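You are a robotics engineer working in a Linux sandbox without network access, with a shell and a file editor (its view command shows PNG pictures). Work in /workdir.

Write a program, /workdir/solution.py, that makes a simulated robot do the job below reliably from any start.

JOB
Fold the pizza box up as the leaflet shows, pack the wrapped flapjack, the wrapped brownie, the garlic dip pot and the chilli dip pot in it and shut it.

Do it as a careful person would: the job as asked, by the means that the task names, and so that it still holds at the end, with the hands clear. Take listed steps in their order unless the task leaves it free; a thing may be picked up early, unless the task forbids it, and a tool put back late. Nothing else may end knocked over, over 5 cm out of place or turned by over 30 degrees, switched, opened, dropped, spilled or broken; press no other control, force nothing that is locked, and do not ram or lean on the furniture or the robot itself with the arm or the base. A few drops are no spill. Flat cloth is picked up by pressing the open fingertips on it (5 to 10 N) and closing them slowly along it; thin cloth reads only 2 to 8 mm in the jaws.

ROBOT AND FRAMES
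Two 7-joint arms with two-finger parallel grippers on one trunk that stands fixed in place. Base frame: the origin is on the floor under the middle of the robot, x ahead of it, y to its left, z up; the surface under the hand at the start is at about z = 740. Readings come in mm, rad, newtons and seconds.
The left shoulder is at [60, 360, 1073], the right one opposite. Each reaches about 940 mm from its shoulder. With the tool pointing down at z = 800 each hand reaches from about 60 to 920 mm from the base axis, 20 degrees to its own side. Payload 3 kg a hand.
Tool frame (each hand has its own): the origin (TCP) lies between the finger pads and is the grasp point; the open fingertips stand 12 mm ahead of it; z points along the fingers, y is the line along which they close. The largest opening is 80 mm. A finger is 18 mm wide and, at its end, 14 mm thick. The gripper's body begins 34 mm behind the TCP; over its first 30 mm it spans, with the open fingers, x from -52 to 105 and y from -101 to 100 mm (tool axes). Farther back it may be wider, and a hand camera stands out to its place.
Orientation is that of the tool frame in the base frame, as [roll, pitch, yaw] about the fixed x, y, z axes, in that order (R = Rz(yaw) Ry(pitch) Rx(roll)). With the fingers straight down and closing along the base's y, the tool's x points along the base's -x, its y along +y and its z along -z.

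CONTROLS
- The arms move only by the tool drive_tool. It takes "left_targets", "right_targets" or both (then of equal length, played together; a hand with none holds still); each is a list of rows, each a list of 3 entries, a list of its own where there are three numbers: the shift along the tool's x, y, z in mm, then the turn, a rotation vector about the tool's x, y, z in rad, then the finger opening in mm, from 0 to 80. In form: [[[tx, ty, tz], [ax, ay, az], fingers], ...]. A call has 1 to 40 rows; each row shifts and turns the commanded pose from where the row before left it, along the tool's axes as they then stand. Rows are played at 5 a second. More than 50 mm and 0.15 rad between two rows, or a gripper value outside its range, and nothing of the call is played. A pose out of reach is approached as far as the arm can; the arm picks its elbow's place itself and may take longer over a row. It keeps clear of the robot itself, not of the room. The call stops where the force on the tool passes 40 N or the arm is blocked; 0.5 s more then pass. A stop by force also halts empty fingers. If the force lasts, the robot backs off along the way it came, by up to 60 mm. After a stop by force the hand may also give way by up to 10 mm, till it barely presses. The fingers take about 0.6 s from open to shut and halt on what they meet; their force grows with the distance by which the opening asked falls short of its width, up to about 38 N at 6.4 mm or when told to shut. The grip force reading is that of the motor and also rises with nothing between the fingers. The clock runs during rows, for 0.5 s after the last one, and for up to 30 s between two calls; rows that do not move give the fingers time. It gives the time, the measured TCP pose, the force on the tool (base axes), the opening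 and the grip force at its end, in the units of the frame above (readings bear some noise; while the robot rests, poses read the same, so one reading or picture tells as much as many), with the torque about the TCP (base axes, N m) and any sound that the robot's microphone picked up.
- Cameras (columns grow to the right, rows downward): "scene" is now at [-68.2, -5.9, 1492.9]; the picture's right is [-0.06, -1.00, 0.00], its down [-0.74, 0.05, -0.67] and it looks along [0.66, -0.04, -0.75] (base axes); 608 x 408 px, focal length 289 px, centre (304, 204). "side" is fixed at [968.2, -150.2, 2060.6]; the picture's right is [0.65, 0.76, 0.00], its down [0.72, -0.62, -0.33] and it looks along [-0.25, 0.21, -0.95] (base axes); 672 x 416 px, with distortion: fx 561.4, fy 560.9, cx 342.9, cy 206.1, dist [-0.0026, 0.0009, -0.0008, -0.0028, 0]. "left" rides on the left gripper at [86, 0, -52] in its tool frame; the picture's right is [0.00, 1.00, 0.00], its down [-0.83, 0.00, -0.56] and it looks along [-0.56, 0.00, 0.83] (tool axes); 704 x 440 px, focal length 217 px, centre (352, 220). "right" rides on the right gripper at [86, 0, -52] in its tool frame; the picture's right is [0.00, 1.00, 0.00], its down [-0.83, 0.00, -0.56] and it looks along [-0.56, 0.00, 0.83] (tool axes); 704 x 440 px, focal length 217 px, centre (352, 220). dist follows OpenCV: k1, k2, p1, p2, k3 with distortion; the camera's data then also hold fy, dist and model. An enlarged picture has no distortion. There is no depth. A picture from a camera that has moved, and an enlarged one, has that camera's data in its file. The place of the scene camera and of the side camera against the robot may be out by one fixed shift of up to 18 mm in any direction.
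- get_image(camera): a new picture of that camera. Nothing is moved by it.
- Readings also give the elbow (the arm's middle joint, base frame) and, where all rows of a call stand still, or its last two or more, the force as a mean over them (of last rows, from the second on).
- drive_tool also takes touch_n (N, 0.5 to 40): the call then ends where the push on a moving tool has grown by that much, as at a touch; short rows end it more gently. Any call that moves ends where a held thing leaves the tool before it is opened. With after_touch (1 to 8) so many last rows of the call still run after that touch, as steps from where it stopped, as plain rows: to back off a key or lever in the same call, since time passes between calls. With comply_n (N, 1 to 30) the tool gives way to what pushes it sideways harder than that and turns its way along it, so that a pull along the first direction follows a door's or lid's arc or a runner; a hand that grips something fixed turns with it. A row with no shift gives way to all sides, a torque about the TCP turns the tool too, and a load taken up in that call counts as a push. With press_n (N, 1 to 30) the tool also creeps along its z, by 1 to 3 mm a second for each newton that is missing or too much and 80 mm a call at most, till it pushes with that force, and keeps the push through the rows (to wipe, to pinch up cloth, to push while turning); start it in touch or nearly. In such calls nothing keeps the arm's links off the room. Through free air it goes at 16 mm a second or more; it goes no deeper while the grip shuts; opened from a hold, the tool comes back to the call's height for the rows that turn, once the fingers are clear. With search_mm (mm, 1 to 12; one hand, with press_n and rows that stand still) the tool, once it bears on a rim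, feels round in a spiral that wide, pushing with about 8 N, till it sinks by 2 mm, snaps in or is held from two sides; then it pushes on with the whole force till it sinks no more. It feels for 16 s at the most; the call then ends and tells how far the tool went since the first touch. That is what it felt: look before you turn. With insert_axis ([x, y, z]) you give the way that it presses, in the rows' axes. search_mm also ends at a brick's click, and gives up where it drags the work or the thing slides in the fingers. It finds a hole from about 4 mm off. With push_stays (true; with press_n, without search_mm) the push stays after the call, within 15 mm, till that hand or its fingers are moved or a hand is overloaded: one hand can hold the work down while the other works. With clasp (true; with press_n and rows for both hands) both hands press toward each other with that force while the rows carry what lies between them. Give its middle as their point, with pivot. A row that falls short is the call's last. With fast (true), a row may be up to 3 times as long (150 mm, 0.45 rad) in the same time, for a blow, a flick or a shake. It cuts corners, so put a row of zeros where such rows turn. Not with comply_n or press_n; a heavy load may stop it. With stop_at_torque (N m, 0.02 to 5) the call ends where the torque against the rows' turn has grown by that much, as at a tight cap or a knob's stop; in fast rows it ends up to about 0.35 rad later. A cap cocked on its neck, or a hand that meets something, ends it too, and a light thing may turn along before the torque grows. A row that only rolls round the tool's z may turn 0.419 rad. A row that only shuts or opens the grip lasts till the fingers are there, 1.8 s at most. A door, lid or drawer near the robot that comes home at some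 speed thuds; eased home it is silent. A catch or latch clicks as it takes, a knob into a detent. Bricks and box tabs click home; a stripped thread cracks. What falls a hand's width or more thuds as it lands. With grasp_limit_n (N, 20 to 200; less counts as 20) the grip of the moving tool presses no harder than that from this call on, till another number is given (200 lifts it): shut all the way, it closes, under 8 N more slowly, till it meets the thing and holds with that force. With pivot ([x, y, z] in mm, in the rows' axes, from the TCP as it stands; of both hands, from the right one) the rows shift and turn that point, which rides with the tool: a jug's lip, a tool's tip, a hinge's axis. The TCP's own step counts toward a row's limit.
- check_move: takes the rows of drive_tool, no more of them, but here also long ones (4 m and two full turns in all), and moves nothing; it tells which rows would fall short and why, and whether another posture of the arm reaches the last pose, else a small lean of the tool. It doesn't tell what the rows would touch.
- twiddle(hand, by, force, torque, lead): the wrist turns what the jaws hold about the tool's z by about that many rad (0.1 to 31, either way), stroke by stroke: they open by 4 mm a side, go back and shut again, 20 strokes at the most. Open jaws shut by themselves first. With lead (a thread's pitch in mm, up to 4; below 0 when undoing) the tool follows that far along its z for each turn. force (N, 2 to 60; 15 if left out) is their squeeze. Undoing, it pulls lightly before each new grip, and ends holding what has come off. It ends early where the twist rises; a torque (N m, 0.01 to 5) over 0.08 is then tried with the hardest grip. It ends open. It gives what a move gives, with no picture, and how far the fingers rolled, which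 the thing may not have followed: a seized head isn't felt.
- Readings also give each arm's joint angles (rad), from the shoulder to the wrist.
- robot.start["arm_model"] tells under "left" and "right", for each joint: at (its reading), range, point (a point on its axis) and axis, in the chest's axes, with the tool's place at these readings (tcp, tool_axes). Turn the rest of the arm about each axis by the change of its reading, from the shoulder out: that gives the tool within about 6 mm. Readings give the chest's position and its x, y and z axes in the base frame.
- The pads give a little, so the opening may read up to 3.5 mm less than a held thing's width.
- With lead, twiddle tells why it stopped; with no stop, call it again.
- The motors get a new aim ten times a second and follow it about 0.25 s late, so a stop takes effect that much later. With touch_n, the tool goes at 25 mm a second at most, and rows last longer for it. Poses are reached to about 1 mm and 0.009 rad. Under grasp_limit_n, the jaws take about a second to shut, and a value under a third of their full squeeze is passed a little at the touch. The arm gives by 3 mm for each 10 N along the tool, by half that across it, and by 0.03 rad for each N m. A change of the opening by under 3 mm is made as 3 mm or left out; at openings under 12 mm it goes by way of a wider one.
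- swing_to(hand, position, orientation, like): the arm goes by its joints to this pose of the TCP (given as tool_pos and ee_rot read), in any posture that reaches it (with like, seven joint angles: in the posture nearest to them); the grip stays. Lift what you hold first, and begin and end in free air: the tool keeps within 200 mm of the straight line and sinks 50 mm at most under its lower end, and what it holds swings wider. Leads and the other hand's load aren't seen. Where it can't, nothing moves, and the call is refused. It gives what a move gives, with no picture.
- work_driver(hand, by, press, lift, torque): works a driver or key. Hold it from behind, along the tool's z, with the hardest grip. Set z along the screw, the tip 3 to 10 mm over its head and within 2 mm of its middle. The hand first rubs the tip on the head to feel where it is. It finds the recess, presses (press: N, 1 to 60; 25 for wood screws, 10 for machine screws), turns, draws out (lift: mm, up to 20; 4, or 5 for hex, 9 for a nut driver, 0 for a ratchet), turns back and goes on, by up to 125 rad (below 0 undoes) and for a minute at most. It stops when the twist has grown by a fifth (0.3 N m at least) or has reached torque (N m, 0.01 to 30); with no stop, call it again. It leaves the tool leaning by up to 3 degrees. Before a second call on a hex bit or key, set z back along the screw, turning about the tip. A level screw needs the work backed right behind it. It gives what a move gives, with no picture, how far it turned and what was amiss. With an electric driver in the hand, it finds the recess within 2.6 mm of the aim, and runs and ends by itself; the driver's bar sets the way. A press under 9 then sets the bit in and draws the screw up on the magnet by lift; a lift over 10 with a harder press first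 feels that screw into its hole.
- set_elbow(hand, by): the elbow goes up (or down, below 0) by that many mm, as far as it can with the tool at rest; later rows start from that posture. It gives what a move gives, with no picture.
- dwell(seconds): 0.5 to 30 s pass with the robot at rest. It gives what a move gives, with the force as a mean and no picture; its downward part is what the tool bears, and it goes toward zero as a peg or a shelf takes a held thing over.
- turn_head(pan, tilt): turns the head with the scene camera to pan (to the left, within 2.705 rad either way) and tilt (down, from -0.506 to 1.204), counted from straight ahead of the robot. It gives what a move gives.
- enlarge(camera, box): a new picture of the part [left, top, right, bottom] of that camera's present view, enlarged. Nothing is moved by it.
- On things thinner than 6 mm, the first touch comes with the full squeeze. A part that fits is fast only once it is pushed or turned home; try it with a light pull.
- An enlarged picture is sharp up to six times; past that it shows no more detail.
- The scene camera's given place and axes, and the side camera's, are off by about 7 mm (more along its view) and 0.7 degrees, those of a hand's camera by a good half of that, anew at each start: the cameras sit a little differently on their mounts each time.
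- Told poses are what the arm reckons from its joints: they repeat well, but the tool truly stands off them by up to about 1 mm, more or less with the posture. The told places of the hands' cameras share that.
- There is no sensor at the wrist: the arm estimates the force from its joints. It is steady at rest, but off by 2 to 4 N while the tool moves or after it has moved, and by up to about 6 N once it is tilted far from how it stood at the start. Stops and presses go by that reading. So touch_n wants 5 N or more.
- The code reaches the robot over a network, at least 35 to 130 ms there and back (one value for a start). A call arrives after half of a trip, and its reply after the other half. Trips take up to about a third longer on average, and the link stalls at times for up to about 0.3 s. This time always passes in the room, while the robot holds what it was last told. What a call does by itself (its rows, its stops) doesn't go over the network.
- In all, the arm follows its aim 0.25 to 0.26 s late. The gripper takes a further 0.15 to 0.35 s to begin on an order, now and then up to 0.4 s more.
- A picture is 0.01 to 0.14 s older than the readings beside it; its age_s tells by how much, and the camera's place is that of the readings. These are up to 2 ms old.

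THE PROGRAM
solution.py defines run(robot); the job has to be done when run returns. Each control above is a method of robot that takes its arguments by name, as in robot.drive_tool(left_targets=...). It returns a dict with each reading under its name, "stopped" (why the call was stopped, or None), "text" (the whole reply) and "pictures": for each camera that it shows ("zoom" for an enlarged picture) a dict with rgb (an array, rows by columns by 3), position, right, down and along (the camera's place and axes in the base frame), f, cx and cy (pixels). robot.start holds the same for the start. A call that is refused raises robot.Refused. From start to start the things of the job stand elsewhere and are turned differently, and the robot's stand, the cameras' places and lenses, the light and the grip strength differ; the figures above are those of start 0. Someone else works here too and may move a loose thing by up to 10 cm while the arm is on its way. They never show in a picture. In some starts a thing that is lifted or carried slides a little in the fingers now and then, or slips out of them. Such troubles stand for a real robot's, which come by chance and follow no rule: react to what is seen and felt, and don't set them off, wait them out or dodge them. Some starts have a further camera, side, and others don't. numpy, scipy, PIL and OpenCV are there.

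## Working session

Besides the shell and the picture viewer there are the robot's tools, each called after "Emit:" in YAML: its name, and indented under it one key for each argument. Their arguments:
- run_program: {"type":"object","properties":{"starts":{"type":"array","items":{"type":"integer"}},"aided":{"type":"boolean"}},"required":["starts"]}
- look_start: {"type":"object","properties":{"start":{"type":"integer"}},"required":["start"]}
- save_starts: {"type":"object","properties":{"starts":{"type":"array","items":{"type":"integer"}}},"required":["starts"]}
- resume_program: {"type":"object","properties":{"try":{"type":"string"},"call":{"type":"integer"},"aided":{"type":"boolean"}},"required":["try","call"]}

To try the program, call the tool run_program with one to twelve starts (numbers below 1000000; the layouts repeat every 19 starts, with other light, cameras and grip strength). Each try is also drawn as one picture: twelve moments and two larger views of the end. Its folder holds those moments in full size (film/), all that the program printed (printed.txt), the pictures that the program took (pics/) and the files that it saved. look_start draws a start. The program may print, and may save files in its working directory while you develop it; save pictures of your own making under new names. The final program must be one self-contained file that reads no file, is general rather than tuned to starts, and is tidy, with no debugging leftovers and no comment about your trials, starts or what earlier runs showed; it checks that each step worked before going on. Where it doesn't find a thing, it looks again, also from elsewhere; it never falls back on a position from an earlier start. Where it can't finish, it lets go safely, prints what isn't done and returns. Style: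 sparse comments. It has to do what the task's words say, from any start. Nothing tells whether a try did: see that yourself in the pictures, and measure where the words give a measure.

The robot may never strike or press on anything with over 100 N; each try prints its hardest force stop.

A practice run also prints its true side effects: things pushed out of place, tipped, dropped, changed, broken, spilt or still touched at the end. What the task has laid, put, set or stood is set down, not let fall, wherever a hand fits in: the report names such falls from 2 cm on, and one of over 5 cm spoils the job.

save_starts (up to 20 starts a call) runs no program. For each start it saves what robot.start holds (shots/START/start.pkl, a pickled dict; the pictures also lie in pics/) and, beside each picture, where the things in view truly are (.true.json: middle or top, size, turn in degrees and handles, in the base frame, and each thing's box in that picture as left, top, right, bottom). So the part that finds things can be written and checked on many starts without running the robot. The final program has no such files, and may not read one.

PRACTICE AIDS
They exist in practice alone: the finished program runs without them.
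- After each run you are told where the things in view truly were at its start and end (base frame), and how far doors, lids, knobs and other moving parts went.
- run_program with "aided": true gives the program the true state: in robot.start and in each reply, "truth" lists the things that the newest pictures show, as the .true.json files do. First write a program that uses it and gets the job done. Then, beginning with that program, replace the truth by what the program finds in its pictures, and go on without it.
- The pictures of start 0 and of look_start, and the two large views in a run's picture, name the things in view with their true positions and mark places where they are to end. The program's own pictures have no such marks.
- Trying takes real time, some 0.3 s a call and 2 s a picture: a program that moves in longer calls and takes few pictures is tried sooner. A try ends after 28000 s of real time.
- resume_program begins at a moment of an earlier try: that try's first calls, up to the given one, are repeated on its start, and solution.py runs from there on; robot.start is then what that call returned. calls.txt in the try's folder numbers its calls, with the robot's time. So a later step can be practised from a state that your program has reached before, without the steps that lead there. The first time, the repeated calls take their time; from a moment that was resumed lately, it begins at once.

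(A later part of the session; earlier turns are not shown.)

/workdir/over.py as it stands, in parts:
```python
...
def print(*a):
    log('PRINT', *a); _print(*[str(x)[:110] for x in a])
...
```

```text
truly, parts that move: pizza box right side turns from 90 (shut) to 0 (open) degrees: 0 at the start, 0 to 157.5 on the way, 89.4 at the end; pizza box back wall turns from 90 (shut) to 0 (open) degrees: 0 at the start, -2.2 to 90.6 on the way, 86.9 at the end; pizza box right back ear turns from 90 (shut) to 0 (open) degrees: 0 at the start, -68.8 to 153.3 on the way, 89.2 at the end; pizza box front wall turns from 90 (shut) to 0 (open) degrees: -0 at the start, -0 to 91.6 on the way, 89.3 at the end; pizza box left side turns from 90 (shut) to 0 (open) degrees: 0 at the start, 0 to 157.9 on the way, 90.1 at the end; pizza box left lid wing turns from 90 (shut) to 0 (open) degrees: 0 at the start, 0 to 172 on the way, 99.2 at the end; pizza box lid turns from 90 (shut) to 0 (open) degrees: 0 at the start, -1.5 to 93.9 on the way, 93.9 at the end; pizza box lid flap turns from 90 (shut) to 0 (open) degrees: 0 at the start, -0.3 to 111.8 on the way, 85.5 at the end
back ears in: stopped in row 9 (right hand): the force on the tool passed its limit at 40 N (the readings are from after the stop); the commanded pose is now the measured one
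The box is folded, packed and shut.

start 186: the program ran to its end; ended at 718 s after 474 calls; force stops 1, the hardest at 40 N; side effects: none; picture: runs/107_start186/film.png
truly, at the start (base frame, mm): pizza box middle [622.0, 104.0, 741.0], turned 6.0 degrees; wrapped flapjack middle [499.0, -250.0, 761.0], turned 132.0 degrees; pizza box inside top [622.0, 106.0, 743.0], turned 6.0 degrees; wrapped brownie middle [442.0, -302.0, 763.0], turned 132.0 degrees; garlic dip pot middle [587.0, -227.0, 765.0], turned 132.0 degrees; chilli dip pot middle [531.0, -164.0, 765.0], turned 132.0 degrees; green board middle [500.0, -249.0, 745.0], turned 132.0 degrees; small flame crown middle [515.0, -460.0, 757.0], turned -90.0 degrees; burner cap middle [595.0, -460.0, 748.0], turned -90.0 degrees; drip dish middle [375.0, -535.0, 749.0], turned -90.0 degrees; burner head middle [550.0, -570.0, 765.0], turned -90.0 degrees; pizza box left side middle [512.0, 91.0, 741.0], turned to 0.0 degrees (shut 90.0, open 0.0); pizza box left front ear middle [525.0, -25.0, 741.0], turned to 0.0 degrees (shut 90.0, open 0.0); pizza box left back ear middle [499.0, 206.0, 741.0], turned to 0.0 degrees (shut 90.0, open 0.0); pizza box inner wall middle [640.0, -57.0, 741.0], turned to 0.0 degrees (shut 90.0, open 0.0); pizza box wall top middle [638.0, -34.0, 741.0], turned to 0.0 degrees (shut 90.0, open 0.0)
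truly, at the end (base frame, mm): pizza box middle [489.0, 79.0, 741.0], turned 7.0 degrees; wrapped flapjack middle [452.0, 49.0, 754.0], turned 97.0 degrees; pizza box inside top [488.0, 81.0, 743.0], turned 7.0 degrees; wrapped brownie middle [522.0, 125.0, 756.0], turned 96.0 degrees; garlic dip pot middle [446.0, 132.0, 758.0], turned 149.0 degrees; chilli dip pot middle [526.0, 50.0, 758.0], turned 123.0 degrees; pizza box wall top middle [500.0, -14.0, 781.0], turned to 79.1 degrees (shut 90.0, open 0.0); pizza box front wall middle [500.0, -17.0, 761.0], turned to 89.3 degrees (shut 90.0, open 0.0); pizza box inner wall middle [499.0, -10.0, 763.0], turned to 99.6 degrees (shut 90.0, open 0.0); pizza box lid flap middle [499.0, -5.0, 762.0], turned to 85.4 degrees (shut 90.0, open 0.0); pizza box back wall middle [477.0, 176.0, 761.0], turned to 86.8 degrees (shut 90.0, open 0.0); pizza box right back ear middle [546.0, 180.0, 761.0], turned to 89.3 degrees (shut 90.0, open 0.0); pizza box left front ear middle [433.0, -21.0, 761.0], turned to 89.5 degrees (shut 90.0, open 0.0); pizza box right front ear middle [566.0, -6.0, 761.0], turned to 89.5 degrees (shut 90.0, open 0.0); pizza box lid middle [488.0, 86.0, 779.0], turned to 94.0 degrees (shut 90.0, open 0.0); pizza box left back ear middle [409.0, 164.0, 761.0], turned to 89.3 degrees (shut 90.0, open 0.0)
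truly, parts that move: pizza box left side turns from 90 (shut) to 0 (open) degrees: 0 at the start, 0 to 157 on the way, 90 at the end; pizza box left front ear turns from 90 (shut) to 0 (open) degrees: 0 at the start, -67 to 156.8 on the way, 89.5 at the end; pizza box left back ear turns from 90 (shut) to 0 (open) degrees: 0 at the start, -66.9 to 156.9 on the way, 89.3 at the end; pizza box inner wall turns from 90 (shut) to 0 (open) degrees: 0 at the start, 0 to 109 on the way, 99.6 at the end; pizza box wall top turns from 90 (shut) to 0 (open) degrees: 0 at the start, 0 to 97.4 on the way, 79.1 at the end; pizza box left lid wing turns from 90 (shut) to 0 (open) degrees: 0 at the start, 0 to 169.7 on the way, 93.8 at the end; pizza box lid turns from 90 (shut) to 0 (open) degrees: 0 at the start, -1.5 to 94 on the way, 94 at the end; pizza box back wall turns from 90 (shut) to 0 (open) degrees: 0 at the start, -2.6 to 90.7 on the way, 86.8 at the end
moving the box: stopped in row 26 (right hand): the force on the tool passed its limit at 40 N (the readings are from after the stop); the commanded pose is now the measured one
The box is folded, packed and shut.

start 187: the program ran to its end; ended at 731 s after 477 calls; force stops 2, the hardest at 40 N; side effects: none; picture: runs/107_start187/film.png
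truly, at the start (base frame, mm): pizza box middle [574.0, 161.0, 741.0], turned 8.0 degrees; wrapped flapjack middle [536.0, -186.0, 761.0], turned -5.0 degrees; pizza box inside top [574.0, 163.0, 743.0], turned 8.0 degrees; wrapped brownie middle [543.0, -110.0, 763.0], turned -5.0 degrees; garlic dip pot middle [486.0, -263.0, 765.0], turned -5.0 degrees; chilli dip pot middle [570.0, -271.0, 765.0], turned -5.0 degrees; small flame crown middle [515.0, -410.0, 757.0], turned -90.0 degrees; burner cap middle [595.0, -410.0, 748.0], turned -90.0 degrees; burner head middle [550.0, -520.0, 765.0], turned -90.0 degrees; pizza box right side middle [684.0, 176.0, 741.0], turned to 0.0 degrees (shut 90.0, open 0.0); pizza box right front ear middle [700.0, 60.0, 741.0], turned to 0.0 degrees (shut 90.0, open 0.0); pizza box front wall middle [590.0, 46.0, 741.0], turned to -0.0 degrees (shut 90.0, open 0.0); pizza box right back ear middle [668.0, 290.0, 741.0], turned to 0.0 degrees (shut 90.0, open 0.0); pizza box back wall middle [558.0, 276.0, 741.0], turned to 0.0 degrees (shut 90.0, open 0.0); pizza box wall top middle [593.0, 23.0, 741.0], turned to 0.0 degrees (shut 90.0, open 0.0); drip dish middle [375.0, -485.0, 749.0], turned -90.0 degrees
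truly, at the end (base frame, mm): pizza box middle [472.0, 102.0, 741.0], turned 8.0 degrees; wrapped flapjack middle [438.0, 72.0, 754.0], turned 98.0 degrees; pizza box inside top [472.0, 103.0, 743.0], turned 8.0 degrees; wrapped brownie middle [506.0, 148.0, 756.0], turned 98.0 degrees; garlic dip pot middle [428.0, 154.0, 758.0], turned 28.0 degrees; chilli dip pot middle [510.0, 74.0, 758.0], turned -13.0 degrees; pizza box wall top middle [486.0, 9.0, 781.0], turned to 80.3 degrees (shut 90.0, open 0.0); pizza box lid flap middle [484.0, 17.0, 764.0], turned to 85.8 degrees (shut 90.0, open 0.0); pizza box right back ear middle [528.0, 204.0, 761.0], turned to 89.2 degrees (shut 90.0, open 0.0); pizza box front wall middle [486.0, 6.0, 761.0], turned to 89.3 degrees (shut 90.0, open 0.0); pizza box inner wall middle [485.0, 13.0, 763.0], turned to 98.5 degrees (shut 90.0, open 0.0); pizza box back wall middle [459.0, 198.0, 761.0], turned to 86.8 degrees (shut 90.0, open 0.0); pizza box right front ear middle [552.0, 18.0, 761.0], turned to 89.5 degrees (shut 90.0, open 0.0); pizza box left front ear middle [419.0, 0.0, 761.0], turned to 89.5 degrees (shut 90.0, open 0.0); pizza box lid middle [471.0, 109.0, 780.0], turned to 93.6 degrees (shut 90.0, open 0.0); pizza box left back ear middle [391.0, 184.0, 761.0], turned to 89.3 degrees (shut 90.0, open 0.0)
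truly, parts that move: pizza box right side turns from 90 (shut) to 0 (open) degrees: 0 at the start, 0 to 153.9 on the way, 89.3 at the end; pizza box right front ear turns from 90 (shut) to 0 (open) degrees: 0 at the start, -56.6 to 154.3 on the way, 89.5 at the end; pizza box front wall turns from 90 (shut) to 0 (open) degrees: -0 at the start, -0 to 91 on the way, 89.3 at the end; pizza box right back ear turns from 90 (shut) to 0 (open) degrees: 0 at the start, -56.5 to 152.3 on the way, 89.2 at the end; pizza box back wall turns from 90 (shut) to 0 (open) degrees: 0 at the start, -2.6 to 90.7 on the way, 86.8 at the end; pizza box wall top turns from 90 (shut) to 0 (open) degrees: 0 at the start, 0 to 98.5 on the way, 80.3 at the end; pizza box left front ear turns from 90 (shut) to 0 (open) degrees: 0 at the start, -67 to 157.3 on the way, 89.5 at the end; pizza box left back ear turns from 90 (shut) to 0 (open) degrees: 0 at the start, -70.6 to 160.9 on the way, 89.3 at the end
moving the box: stopped in row 18 (right hand): the force on the tool passed its limit at 40 N (the readings are from after the stop); the commanded pose is now the measured one
moving the box: stopped in row 7 (right hand): the force on the tool passed its limit at 40 N (the readings are from after the stop); the commanded pose is now the measured one
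The box is folded, packed and shut.

start 188: the program ran to its end; ended at 700 s after 463 calls; force stops 0; side effects: none; picture: runs/107_start188/film.png
truly, at the start (base frame, mm): pizza box middle [631.0, 217.0, 741.0], turned 125.0 degrees; wrapped flapjack middle [607.0, -171.0, 761.0], turned -108.0 degrees; pizza box inside top [630.0, 216.0, 743.0], turned 125.0 degrees; wrapped brownie middle [680.0, -195.0, 763.0], turned -108.0 degrees; garlic dip pot middle [544.0, -105.0, 765.0], turned -108.0 degrees; chilli dip pot middle [517.0, -185.0, 765.0], turned -108.0 degrees; pizza box right back ear middle [473.0, 241.0, 741.0], turned to 0.0 degrees (shut 90.0, open 0.0); pizza box right side middle [567.0, 308.0, 741.0], turned to 0.0 degrees (shut 90.0, open 0.0); pizza box back wall middle [536.0, 150.0, 741.0], turned to 0.0 degrees (shut 90.0, open 0.0); pizza box right lid wing middle [385.0, 168.0, 741.0], turned to 0.0 degrees (shut 90.0, open 0.0); small flame crown middle [565.0, -360.0, 757.0], turned -90.0 degrees; pizza box lid middle [446.0, 86.0, 741.0], turned to 0.0 degrees (shut 90.0, open 0.0); pizza box right front ear middle [664.0, 375.0, 741.0], turned to 0.0 degrees (shut 90.0, open 0.0); pizza box left back ear middle [601.0, 60.0, 741.0], turned to 0.0 degrees (shut 90.0, open 0.0); burner cap middle [645.0, -360.0, 748.0], turned -90.0 degrees; green board middle [606.0, -170.0, 745.0], turned -108.0 degrees
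truly, at the end (base frame, mm): pizza box middle [462.0, 93.0, 741.0], turned 6.0 degrees; wrapped flapjack middle [426.0, 63.0, 754.0], turned -84.0 degrees; pizza box inside top [461.0, 94.0, 743.0], turned 6.0 degrees; wrapped brownie middle [498.0, 137.0, 756.0], turned -84.0 degrees; garlic dip pot middle [420.0, 145.0, 758.0], turned -92.0 degrees; chilli dip pot middle [500.0, 61.0, 758.0], turned -119.0 degrees; pizza box wall top middle [471.0, 0.0, 781.0], turned to 80.8 degrees (shut 90.0, open 0.0); pizza box right back ear middle [521.0, 192.0, 761.0], turned to 89.3 degrees (shut 90.0, open 0.0); pizza box lid flap middle [470.0, 8.0, 764.0], turned to 85.9 degrees (shut 90.0, open 0.0); pizza box front wall middle [471.0, -4.0, 761.0], turned to 89.3 degrees (shut 90.0, open 0.0); pizza box inner wall middle [470.0, 3.0, 762.0], turned to 98.0 degrees (shut 90.0, open 0.0); pizza box back wall middle [452.0, 190.0, 761.0], turned to 86.8 degrees (shut 90.0, open 0.0); pizza box right front ear middle [537.0, 6.0, 761.0], turned to 89.5 degrees (shut 90.0, open 0.0); pizza box lid middle [461.0, 100.0, 780.0], turned to 93.5 degrees (shut 90.0, open 0.0); pizza box left front ear middle [404.0, -7.0, 761.0], turned to 89.5 degrees (shut 90.0, open 0.0); pizza box left back ear middle [384.0, 179.0, 761.0], turned to 89.3 degrees (shut 90.0, open 0.0)
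truly, parts that move: pizza box right back ear turns from 90 (shut) to 0 (open) degrees: 0 at the start, -72.8 to 154.4 on the way, 89.3 at the end; pizza box right side turns from 90 (shut) to 0 (open) degrees: 0 at the start, 0 to 158.7 on the way, 90.2 at the end; pizza box back wall turns from 90 (shut) to 0 (open) degrees: 0 at the start, -2.6 to 90.7 on the way, 86.8 at the end; pizza box right lid wing turns from 90 (shut) to 0 (open) degrees: 0 at the start, 0 to 172 on the way, 97.9 at the end; pizza box lid turns from 90 (shut) to 0 (open) degrees: 0 at the start, -1.9 to 93.5 on the way, 93.5 at the end; pizza box right front ear turns from 90 (shut) to 0 (open) degrees: 0 at the start, -67.9 to 155.3 on the way, 89.5 at the end; pizza box left back ear turns from 90 (shut) to 0 (open) degrees: 0 at the start, -68.8 to 159.6 on the way, 89.3 at the end; pizza box left lid wing turns from 90 (shut) to 0 (open) degrees: 0 at the start, 0 to 172 on the way, 98 at the end
The box is folded, packed and shut.

start 189: the program ran to its end; ended at 786 s after 498 calls; force stops 0; side effects: none; picture: runs/107_start189/film.png
truly, at the start (base frame, mm): pizza box middle [593.0, 166.0, 741.0], turned 28.0 degrees; wrapped flapjack middle [594.0, -229.0, 761.0], turned -44.0 degrees; pizza box inside top [592.0, 167.0, 743.0], turned 28.0 degrees; wrapped brownie middle [647.0, -173.0, 763.0], turned -44.0 degrees; garlic dip pot middle [508.0, -259.0, 765.0], turned -44.0 degrees; chilli dip pot middle [569.0, -316.0, 765.0], turned -44.0 degrees; small flame crown middle [515.0, -410.0, 757.0], turned -90.0 degrees; green board middle [594.0, -229.0, 745.0], turned -44.0 degrees; burner cap middle [595.0, -410.0, 748.0], turned -90.0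 degrees; pizza box front wall middle [648.0, 63.0, 741.0], turned to -0.0 degrees (shut 90.0, open 0.0); pizza box left side middle [495.0, 113.0, 741.0], turned to 0.0 degrees (shut 90.0, open 0.0); burner head middle [550.0, -520.0, 765.0], turned -90.0 degrees; drip dish middle [375.0, -485.0, 749.0], turned -90.0 degrees; pizza box wall top middle [659.0, 43.0, 741.0], turned to 0.0 degrees (shut 90.0, open 0.0); pizza box right side middle [691.0, 219.0, 741.0], turned to 0.0 degrees (shut 90.0, open 0.0); pizza box left front ear middle [551.0, 10.0, 741.0], turned to 0.0 degrees (shut 90.0, open 0.0)
truly, at the end (base frame, mm): pizza box middle [483.0, 64.0, 741.0], turned 5.0 degrees; wrapped flapjack middle [446.0, 35.0, 754.0], turned -85.0 degrees; pizza box inside top [483.0, 66.0, 743.0], turned 5.0 degrees; wrapped brownie middle [518.0, 108.0, 756.0], turned -85.0 degrees; garlic dip pot middle [442.0, 117.0, 758.0], turned -38.0 degrees; chilli dip pot middle [520.0, 33.0, 758.0], turned -55.0 degrees; pizza box wall top middle [491.0, -29.0, 781.0], turned to 80.1 degrees (shut 90.0, open 0.0); pizza box lid flap middle [491.0, -21.0, 764.0], turned to 85.9 degrees (shut 90.0, open 0.0); pizza box inner wall middle [491.0, -25.0, 763.0], turned to 98.7 degrees (shut 90.0, open 0.0); pizza box front wall middle [492.0, -32.0, 761.0], turned to 89.3 degrees (shut 90.0, open 0.0); pizza box back wall middle [475.0, 162.0, 761.0], turned to 86.8 degrees (shut 90.0, open 0.0); pizza box right back ear middle [544.0, 163.0, 761.0], turned to 89.3 degrees (shut 90.0, open 0.0); pizza box right front ear middle [558.0, -23.0, 761.0], turned to 89.5 degrees (shut 90.0, open 0.0); pizza box left front ear middle [424.0, -35.0, 761.0], turned to 89.5 degrees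 (shut 90.0, open 0.0); pizza box lid middle [483.0, 71.0, 780.0], turned to 93.4 degrees (shut 90.0, open 0.0); pizza box left back ear middle [406.0, 152.0, 761.0], turned to 89.3 degrees (shut 90.0, open 0.0)
truly, parts that move: pizza box front wall turns from 90 (shut) to 0 (open) degrees: -0 at the start, -0 to 91.2 on the way, 89.3 at the end; pizza box left side turns from 90 (shut) to 0 (open) degrees: 0 at the start, 0 to 158.2 on the way, 90.2 at the end; pizza box wall top turns from 90 (shut) to 0 (open) degrees: 0 at the start, 0 to 98.4 on the way, 80.1 at the end; pizza box right side turns from 90 (shut) to 0 (open) degrees: 0 at the start, 0 to 158.3 on the way, 90.4 at the end; pizza box left front ear turns from 90 (shut) to 0 (open) degrees: 0 at the start, -67.8 to 158.4 on the way, 89.5 at the end; pizza box back wall turns from 90 (shut) to 0 (open) degrees: 0 at the start, -2.5 to 90.7 on the way, 86.8 at the end; pizza box left back ear turns from 90 (shut) to 0 (open) degrees: 0 at the start, -71.3 to 161.4 on the way, 89.3 at the end; pizza box lid turns from 90 (shut) to 0 (open) degrees: 0 at the start, -1.4 to 93.4 on the way, 93.4 at the end
The box is folded, packed and shut.

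start 191: the program ran to its end; ended at 733 s after 481 calls; force stops 1, the hardest at 40 N; side effects: none; picture: runs/107_start191/film.png
truly, at the start (base frame, mm): pizza box middle [602.0, 187.0, 741.0], turned 29.0 degrees; wrapped flapjack middle [574.0, -168.0, 761.0], turned 141.0 degrees; pizza box inside top [602.0, 189.0, 743.0], turned 29.0 degrees; wrapped brownie middle [526.0, -229.0, 763.0], turned 141.0 degrees; garlic dip pot middle [657.0, -131.0, 765.0], turned 141.0 degrees; chilli dip pot middle [591.0, -79.0, 765.0], turned 141.0 degrees; green board middle [574.0, -168.0, 745.0], turned 141.0 degrees; burner cap middle [595.0, -360.0, 748.0], turned -90.0 degrees; small flame crown middle [515.0, -360.0, 757.0], turned -90.0 degrees; pizza box back wall middle [545.0, 288.0, 741.0], turned to 0.0 degrees (shut 90.0, open 0.0); pizza box right back ear middle [642.0, 342.0, 741.0], turned to 0.0 degrees (shut 90.0, open 0.0); pizza box right side middle [699.0, 242.0, 741.0], turned to 0.0 degrees (shut 90.0, open 0.0); burner head middle [550.0, -470.0, 765.0], turned -90.0 degrees; pizza box lid middle [491.0, 385.0, 741.0], turned to 0.0 degrees (shut 90.0, open 0.0); pizza box left back ear middle [449.0, 233.0, 741.0], turned to 0.0 degrees (shut 90.0, open 0.0); pizza box right lid wing middle [578.0, 437.0, 741.0], turned to 0.0 degrees (shut 90.0, open 0.0)
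truly, at the end (base frame, mm): pizza box middle [441.0, 113.0, 741.0], turned 7.0 degrees; wrapped flapjack middle [406.0, 84.0, 754.0], turned 97.0 degrees; pizza box inside top [441.0, 115.0, 743.0], turned 7.0 degrees; wrapped brownie middle [476.0, 158.0, 756.0], turned 96.0 degrees; garlic dip pot middle [400.0, 165.0, 758.0], turned 155.0 degrees; chilli dip pot middle [478.0, 83.0, 758.0], turned 132.0 degrees; pizza box wall top middle [452.0, 20.0, 781.0], turned to 79.2 degrees (shut 90.0, open 0.0); pizza box right back ear middle [500.0, 214.0, 761.0], turned to 89.3 degrees (shut 90.0, open 0.0); pizza box right front ear middle [519.0, 28.0, 761.0], turned to 89.5 degrees (shut 90.0, open 0.0); pizza box lid flap middle [451.0, 28.0, 764.0], turned to 85.9 degrees (shut 90.0, open 0.0); pizza box front wall middle [452.0, 17.0, 761.0], turned to 89.3 degrees (shut 90.0, open 0.0); pizza box inner wall middle [452.0, 24.0, 763.0], turned to 99.6 degrees (shut 90.0, open 0.0); pizza box back wall middle [430.0, 210.0, 761.0], turned to 86.8 degrees (shut 90.0, open 0.0); pizza box lid middle [441.0, 120.0, 780.0], turned to 93.5 degrees (shut 90.0, open 0.0); pizza box right lid wing middle [525.0, 127.0, 765.0], turned to 98.0 degrees (shut 90.0, open 0.0); pizza box left front ear middle [385.0, 13.0, 761.0], turned to 89.5 degrees (shut 90.0, open 0.0)
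truly, parts that move: pizza box back wall turns from 90 (shut) to 0 (open) degrees: 0 at the start, -2.7 to 90.7 on the way, 86.8 at the end; pizza box right back ear turns from 90 (shut) to 0 (open) degrees: 0 at the start, -69 to 155.8 on the way, 89.3 at the end; pizza box right side turns from 90 (shut) to 0 (open) degrees: 0 at the start, 0 to 157.5 on the way, 89.9 at the end; pizza box lid turns from 90 (shut) to 0 (open) degrees: 0 at the start, -1.8 to 93.5 on the way, 93.5 at the end; pizza box left back ear turns from 90 (shut) to 0 (open) degrees: 0 at the start, -70.6 to 157 on the way, 89.3 at the end; pizza box right lid wing turns from 90 (shut) to 0 (open) degrees: 0 at the start, 0 to 172 on the way, 98 at the end; pizza box left front ear turns from 90 (shut) to 0 (open) degrees: 0 at the start, -67.8 to 161 on the way, 89.5 at the end; pizza box left lid wing turns from 90 (shut) to 0 (open) degrees: 0 at the start, 0 to 172 on the way, 100 at the end
moving the box: stopped in row 25 (right hand): the force on the tool passed its limit at 40 N (the readings are from after the stop); the commanded pose is now the measured one
The box is folded, packed and shut.

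start 192: the program ran to its end; ended at 738 s after 477 calls; force stops 0; side effects: none; picture: runs/107_start192/film.png
truly, at the start (base frame, mm): pizza box middle [675.0, 82.0, 741.0], turned 3.0 degrees; wrapped flapjack middle [594.0, -236.0, 761.0], turned 65.0 degrees; pizza box inside top [675.0, 84.0, 743.0], turned 3.0 degrees; wrapped brownie middle [524.0, -204.0, 763.0], turned 65.0 degrees; garlic dip pot middle [650.0, -308.0, 765.0], turned 65.0 degrees; chilli dip pot middle [685.0, -232.0, 765.0], turned 65.0 degrees; pizza box left side middle [564.0, 75.0, 741.0], turned to 0.0 degrees (shut 90.0, open 0.0); pizza box left back ear middle [558.0, 191.0, 741.0], turned to 0.0 degrees (shut 90.0, open 0.0); pizza box back wall middle [668.0, 198.0, 741.0], turned to 0.0 degrees (shut 90.0, open 0.0); pizza box left front ear middle [572.0, -42.0, 741.0], turned to 0.0 degrees (shut 90.0, open 0.0); pizza box front wall middle [682.0, -34.0, 741.0], turned to -0.0 degrees (shut 90.0, open 0.0); pizza box left lid wing middle [560.0, 305.0, 741.0], turned to 0.0 degrees (shut 90.0, open 0.0); pizza box lid middle [662.0, 309.0, 741.0], turned to 0.0 degrees (shut 90.0, open 0.0); pizza box right side middle [786.0, 89.0, 741.0], turned to 0.0 degrees (shut 90.0, open 0.0); pizza box wall top middle [684.0, -57.0, 741.0], turned to 0.0 degrees (shut 90.0, open 0.0); pizza box right back ear middle [779.0, 204.0, 741.0], turned to 0.0 degrees (shut 90.0, open 0.0)
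truly, at the end (base frame, mm): pizza box middle [504.0, 67.0, 741.0], turned 10.0 degrees; wrapped flapjack middle [471.0, 35.0, 754.0], turned 101.0 degrees; pizza box inside top [504.0, 68.0, 743.0], turned 10.0 degrees; wrapped brownie middle [535.0, 115.0, 756.0], turned 100.0 degrees; garlic dip pot middle [457.0, 116.0, 758.0], turned 86.0 degrees; chilli dip pot middle [544.0, 39.0, 758.0], turned 60.0 degrees; pizza box wall top middle [521.0, -25.0, 781.0], turned to 77.7 degrees (shut 90.0, open 0.0); pizza box inner wall middle [521.0, -22.0, 763.0], turned to 101.0 degrees (shut 90.0, open 0.0); pizza box front wall middle [522.0, -29.0, 761.0], turned to 89.4 degrees (shut 90.0, open 0.0); pizza box lid flap middle [520.0, -17.0, 763.0], turned to 85.5 degrees (shut 90.0, open 0.0); pizza box back wall middle [487.0, 163.0, 761.0], turned to 86.8 degrees (shut 90.0, open 0.0); pizza box left front ear middle [455.0, -37.0, 761.0], turned to 89.5 degrees (shut 90.0, open 0.0); pizza box right back ear middle [556.0, 171.0, 761.0], turned to 89.2 degrees (shut 90.0, open 0.0); pizza box right front ear middle [588.0, -13.0, 761.0], turned to 89.5 degrees (shut 90.0, open 0.0); pizza box lid middle [503.0, 73.0, 779.0], turned to 93.9 degrees (shut 90.0, open 0.0); pizza box left back ear middle [420.0, 146.0, 761.0], turned to 89.3 degrees (shut 90.0, open 0.0)
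truly, parts that move: pizza box left side turns from 90 (shut) to 0 (open) degrees: 0 at the start, 0 to 155.2 on the way, 90.2 at the end; pizza box left back ear turns from 90 (shut) to 0 (open) degrees: 0 at the start, -61.2 to 157.6 on the way, 89.3 at the end; pizza box back wall turns from 90 (shut) to 0 (open) degrees: 0 at the start, -2.3 to 90.7 on the way, 86.8 at the end; pizza box left front ear turns from 90 (shut) to 0 (open) degrees: 0 at the start, -61.2 to 156.7 on the way, 89.5 at the end; pizza box front wall turns from 90 (shut) to 0 (open) degrees: -0 at the start, -0 to 91.7 on the way, 89.4 at the end; pizza box left lid wing turns from 90 (shut) to 0 (open) degrees: 0 at the start, 0 to 171.8 on the way, 96.2 at the end; pizza box lid turns from 90 (shut) to 0 (open) degrees: 0 at the start, -1.5 to 93.9 on the way, 93.9 at the end; pizza box right side turns from 90 (shut) to 0 (open) degrees: 0 at the start, 0 to 154.6 on the way, 89.6 at the end
wrapped flapjack packed: stopped in row 4 (right hand): the held thing left the tool; the commanded pose is now the measured one
The box is folded, packed and shut.
```

```bash
cd /workdir && cp solution.py keep_107.py; ls runs/107_start192 runs/107_start192/film; python3 - <<'E'
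from PIL import Image
import glob
ds=sorted(glob.glob('/workdir/runs/107_start*'))
im=Image.open(ds[0]+'/film.png'); print(im.size)
E
```

```text
runs/107_start192:
calls.txt
film
film.png
pics
printed.txt
solution.py

runs/107_start192/film:
00_0s.png
01_42s.png
02_76s.png
03_124s.png
04_187s.png
05_273s.png
06_348s.png
07_439s.png
08_507s.png
09_563s.png
10_658s.png
11_738s.png
(1280, 1000)
```

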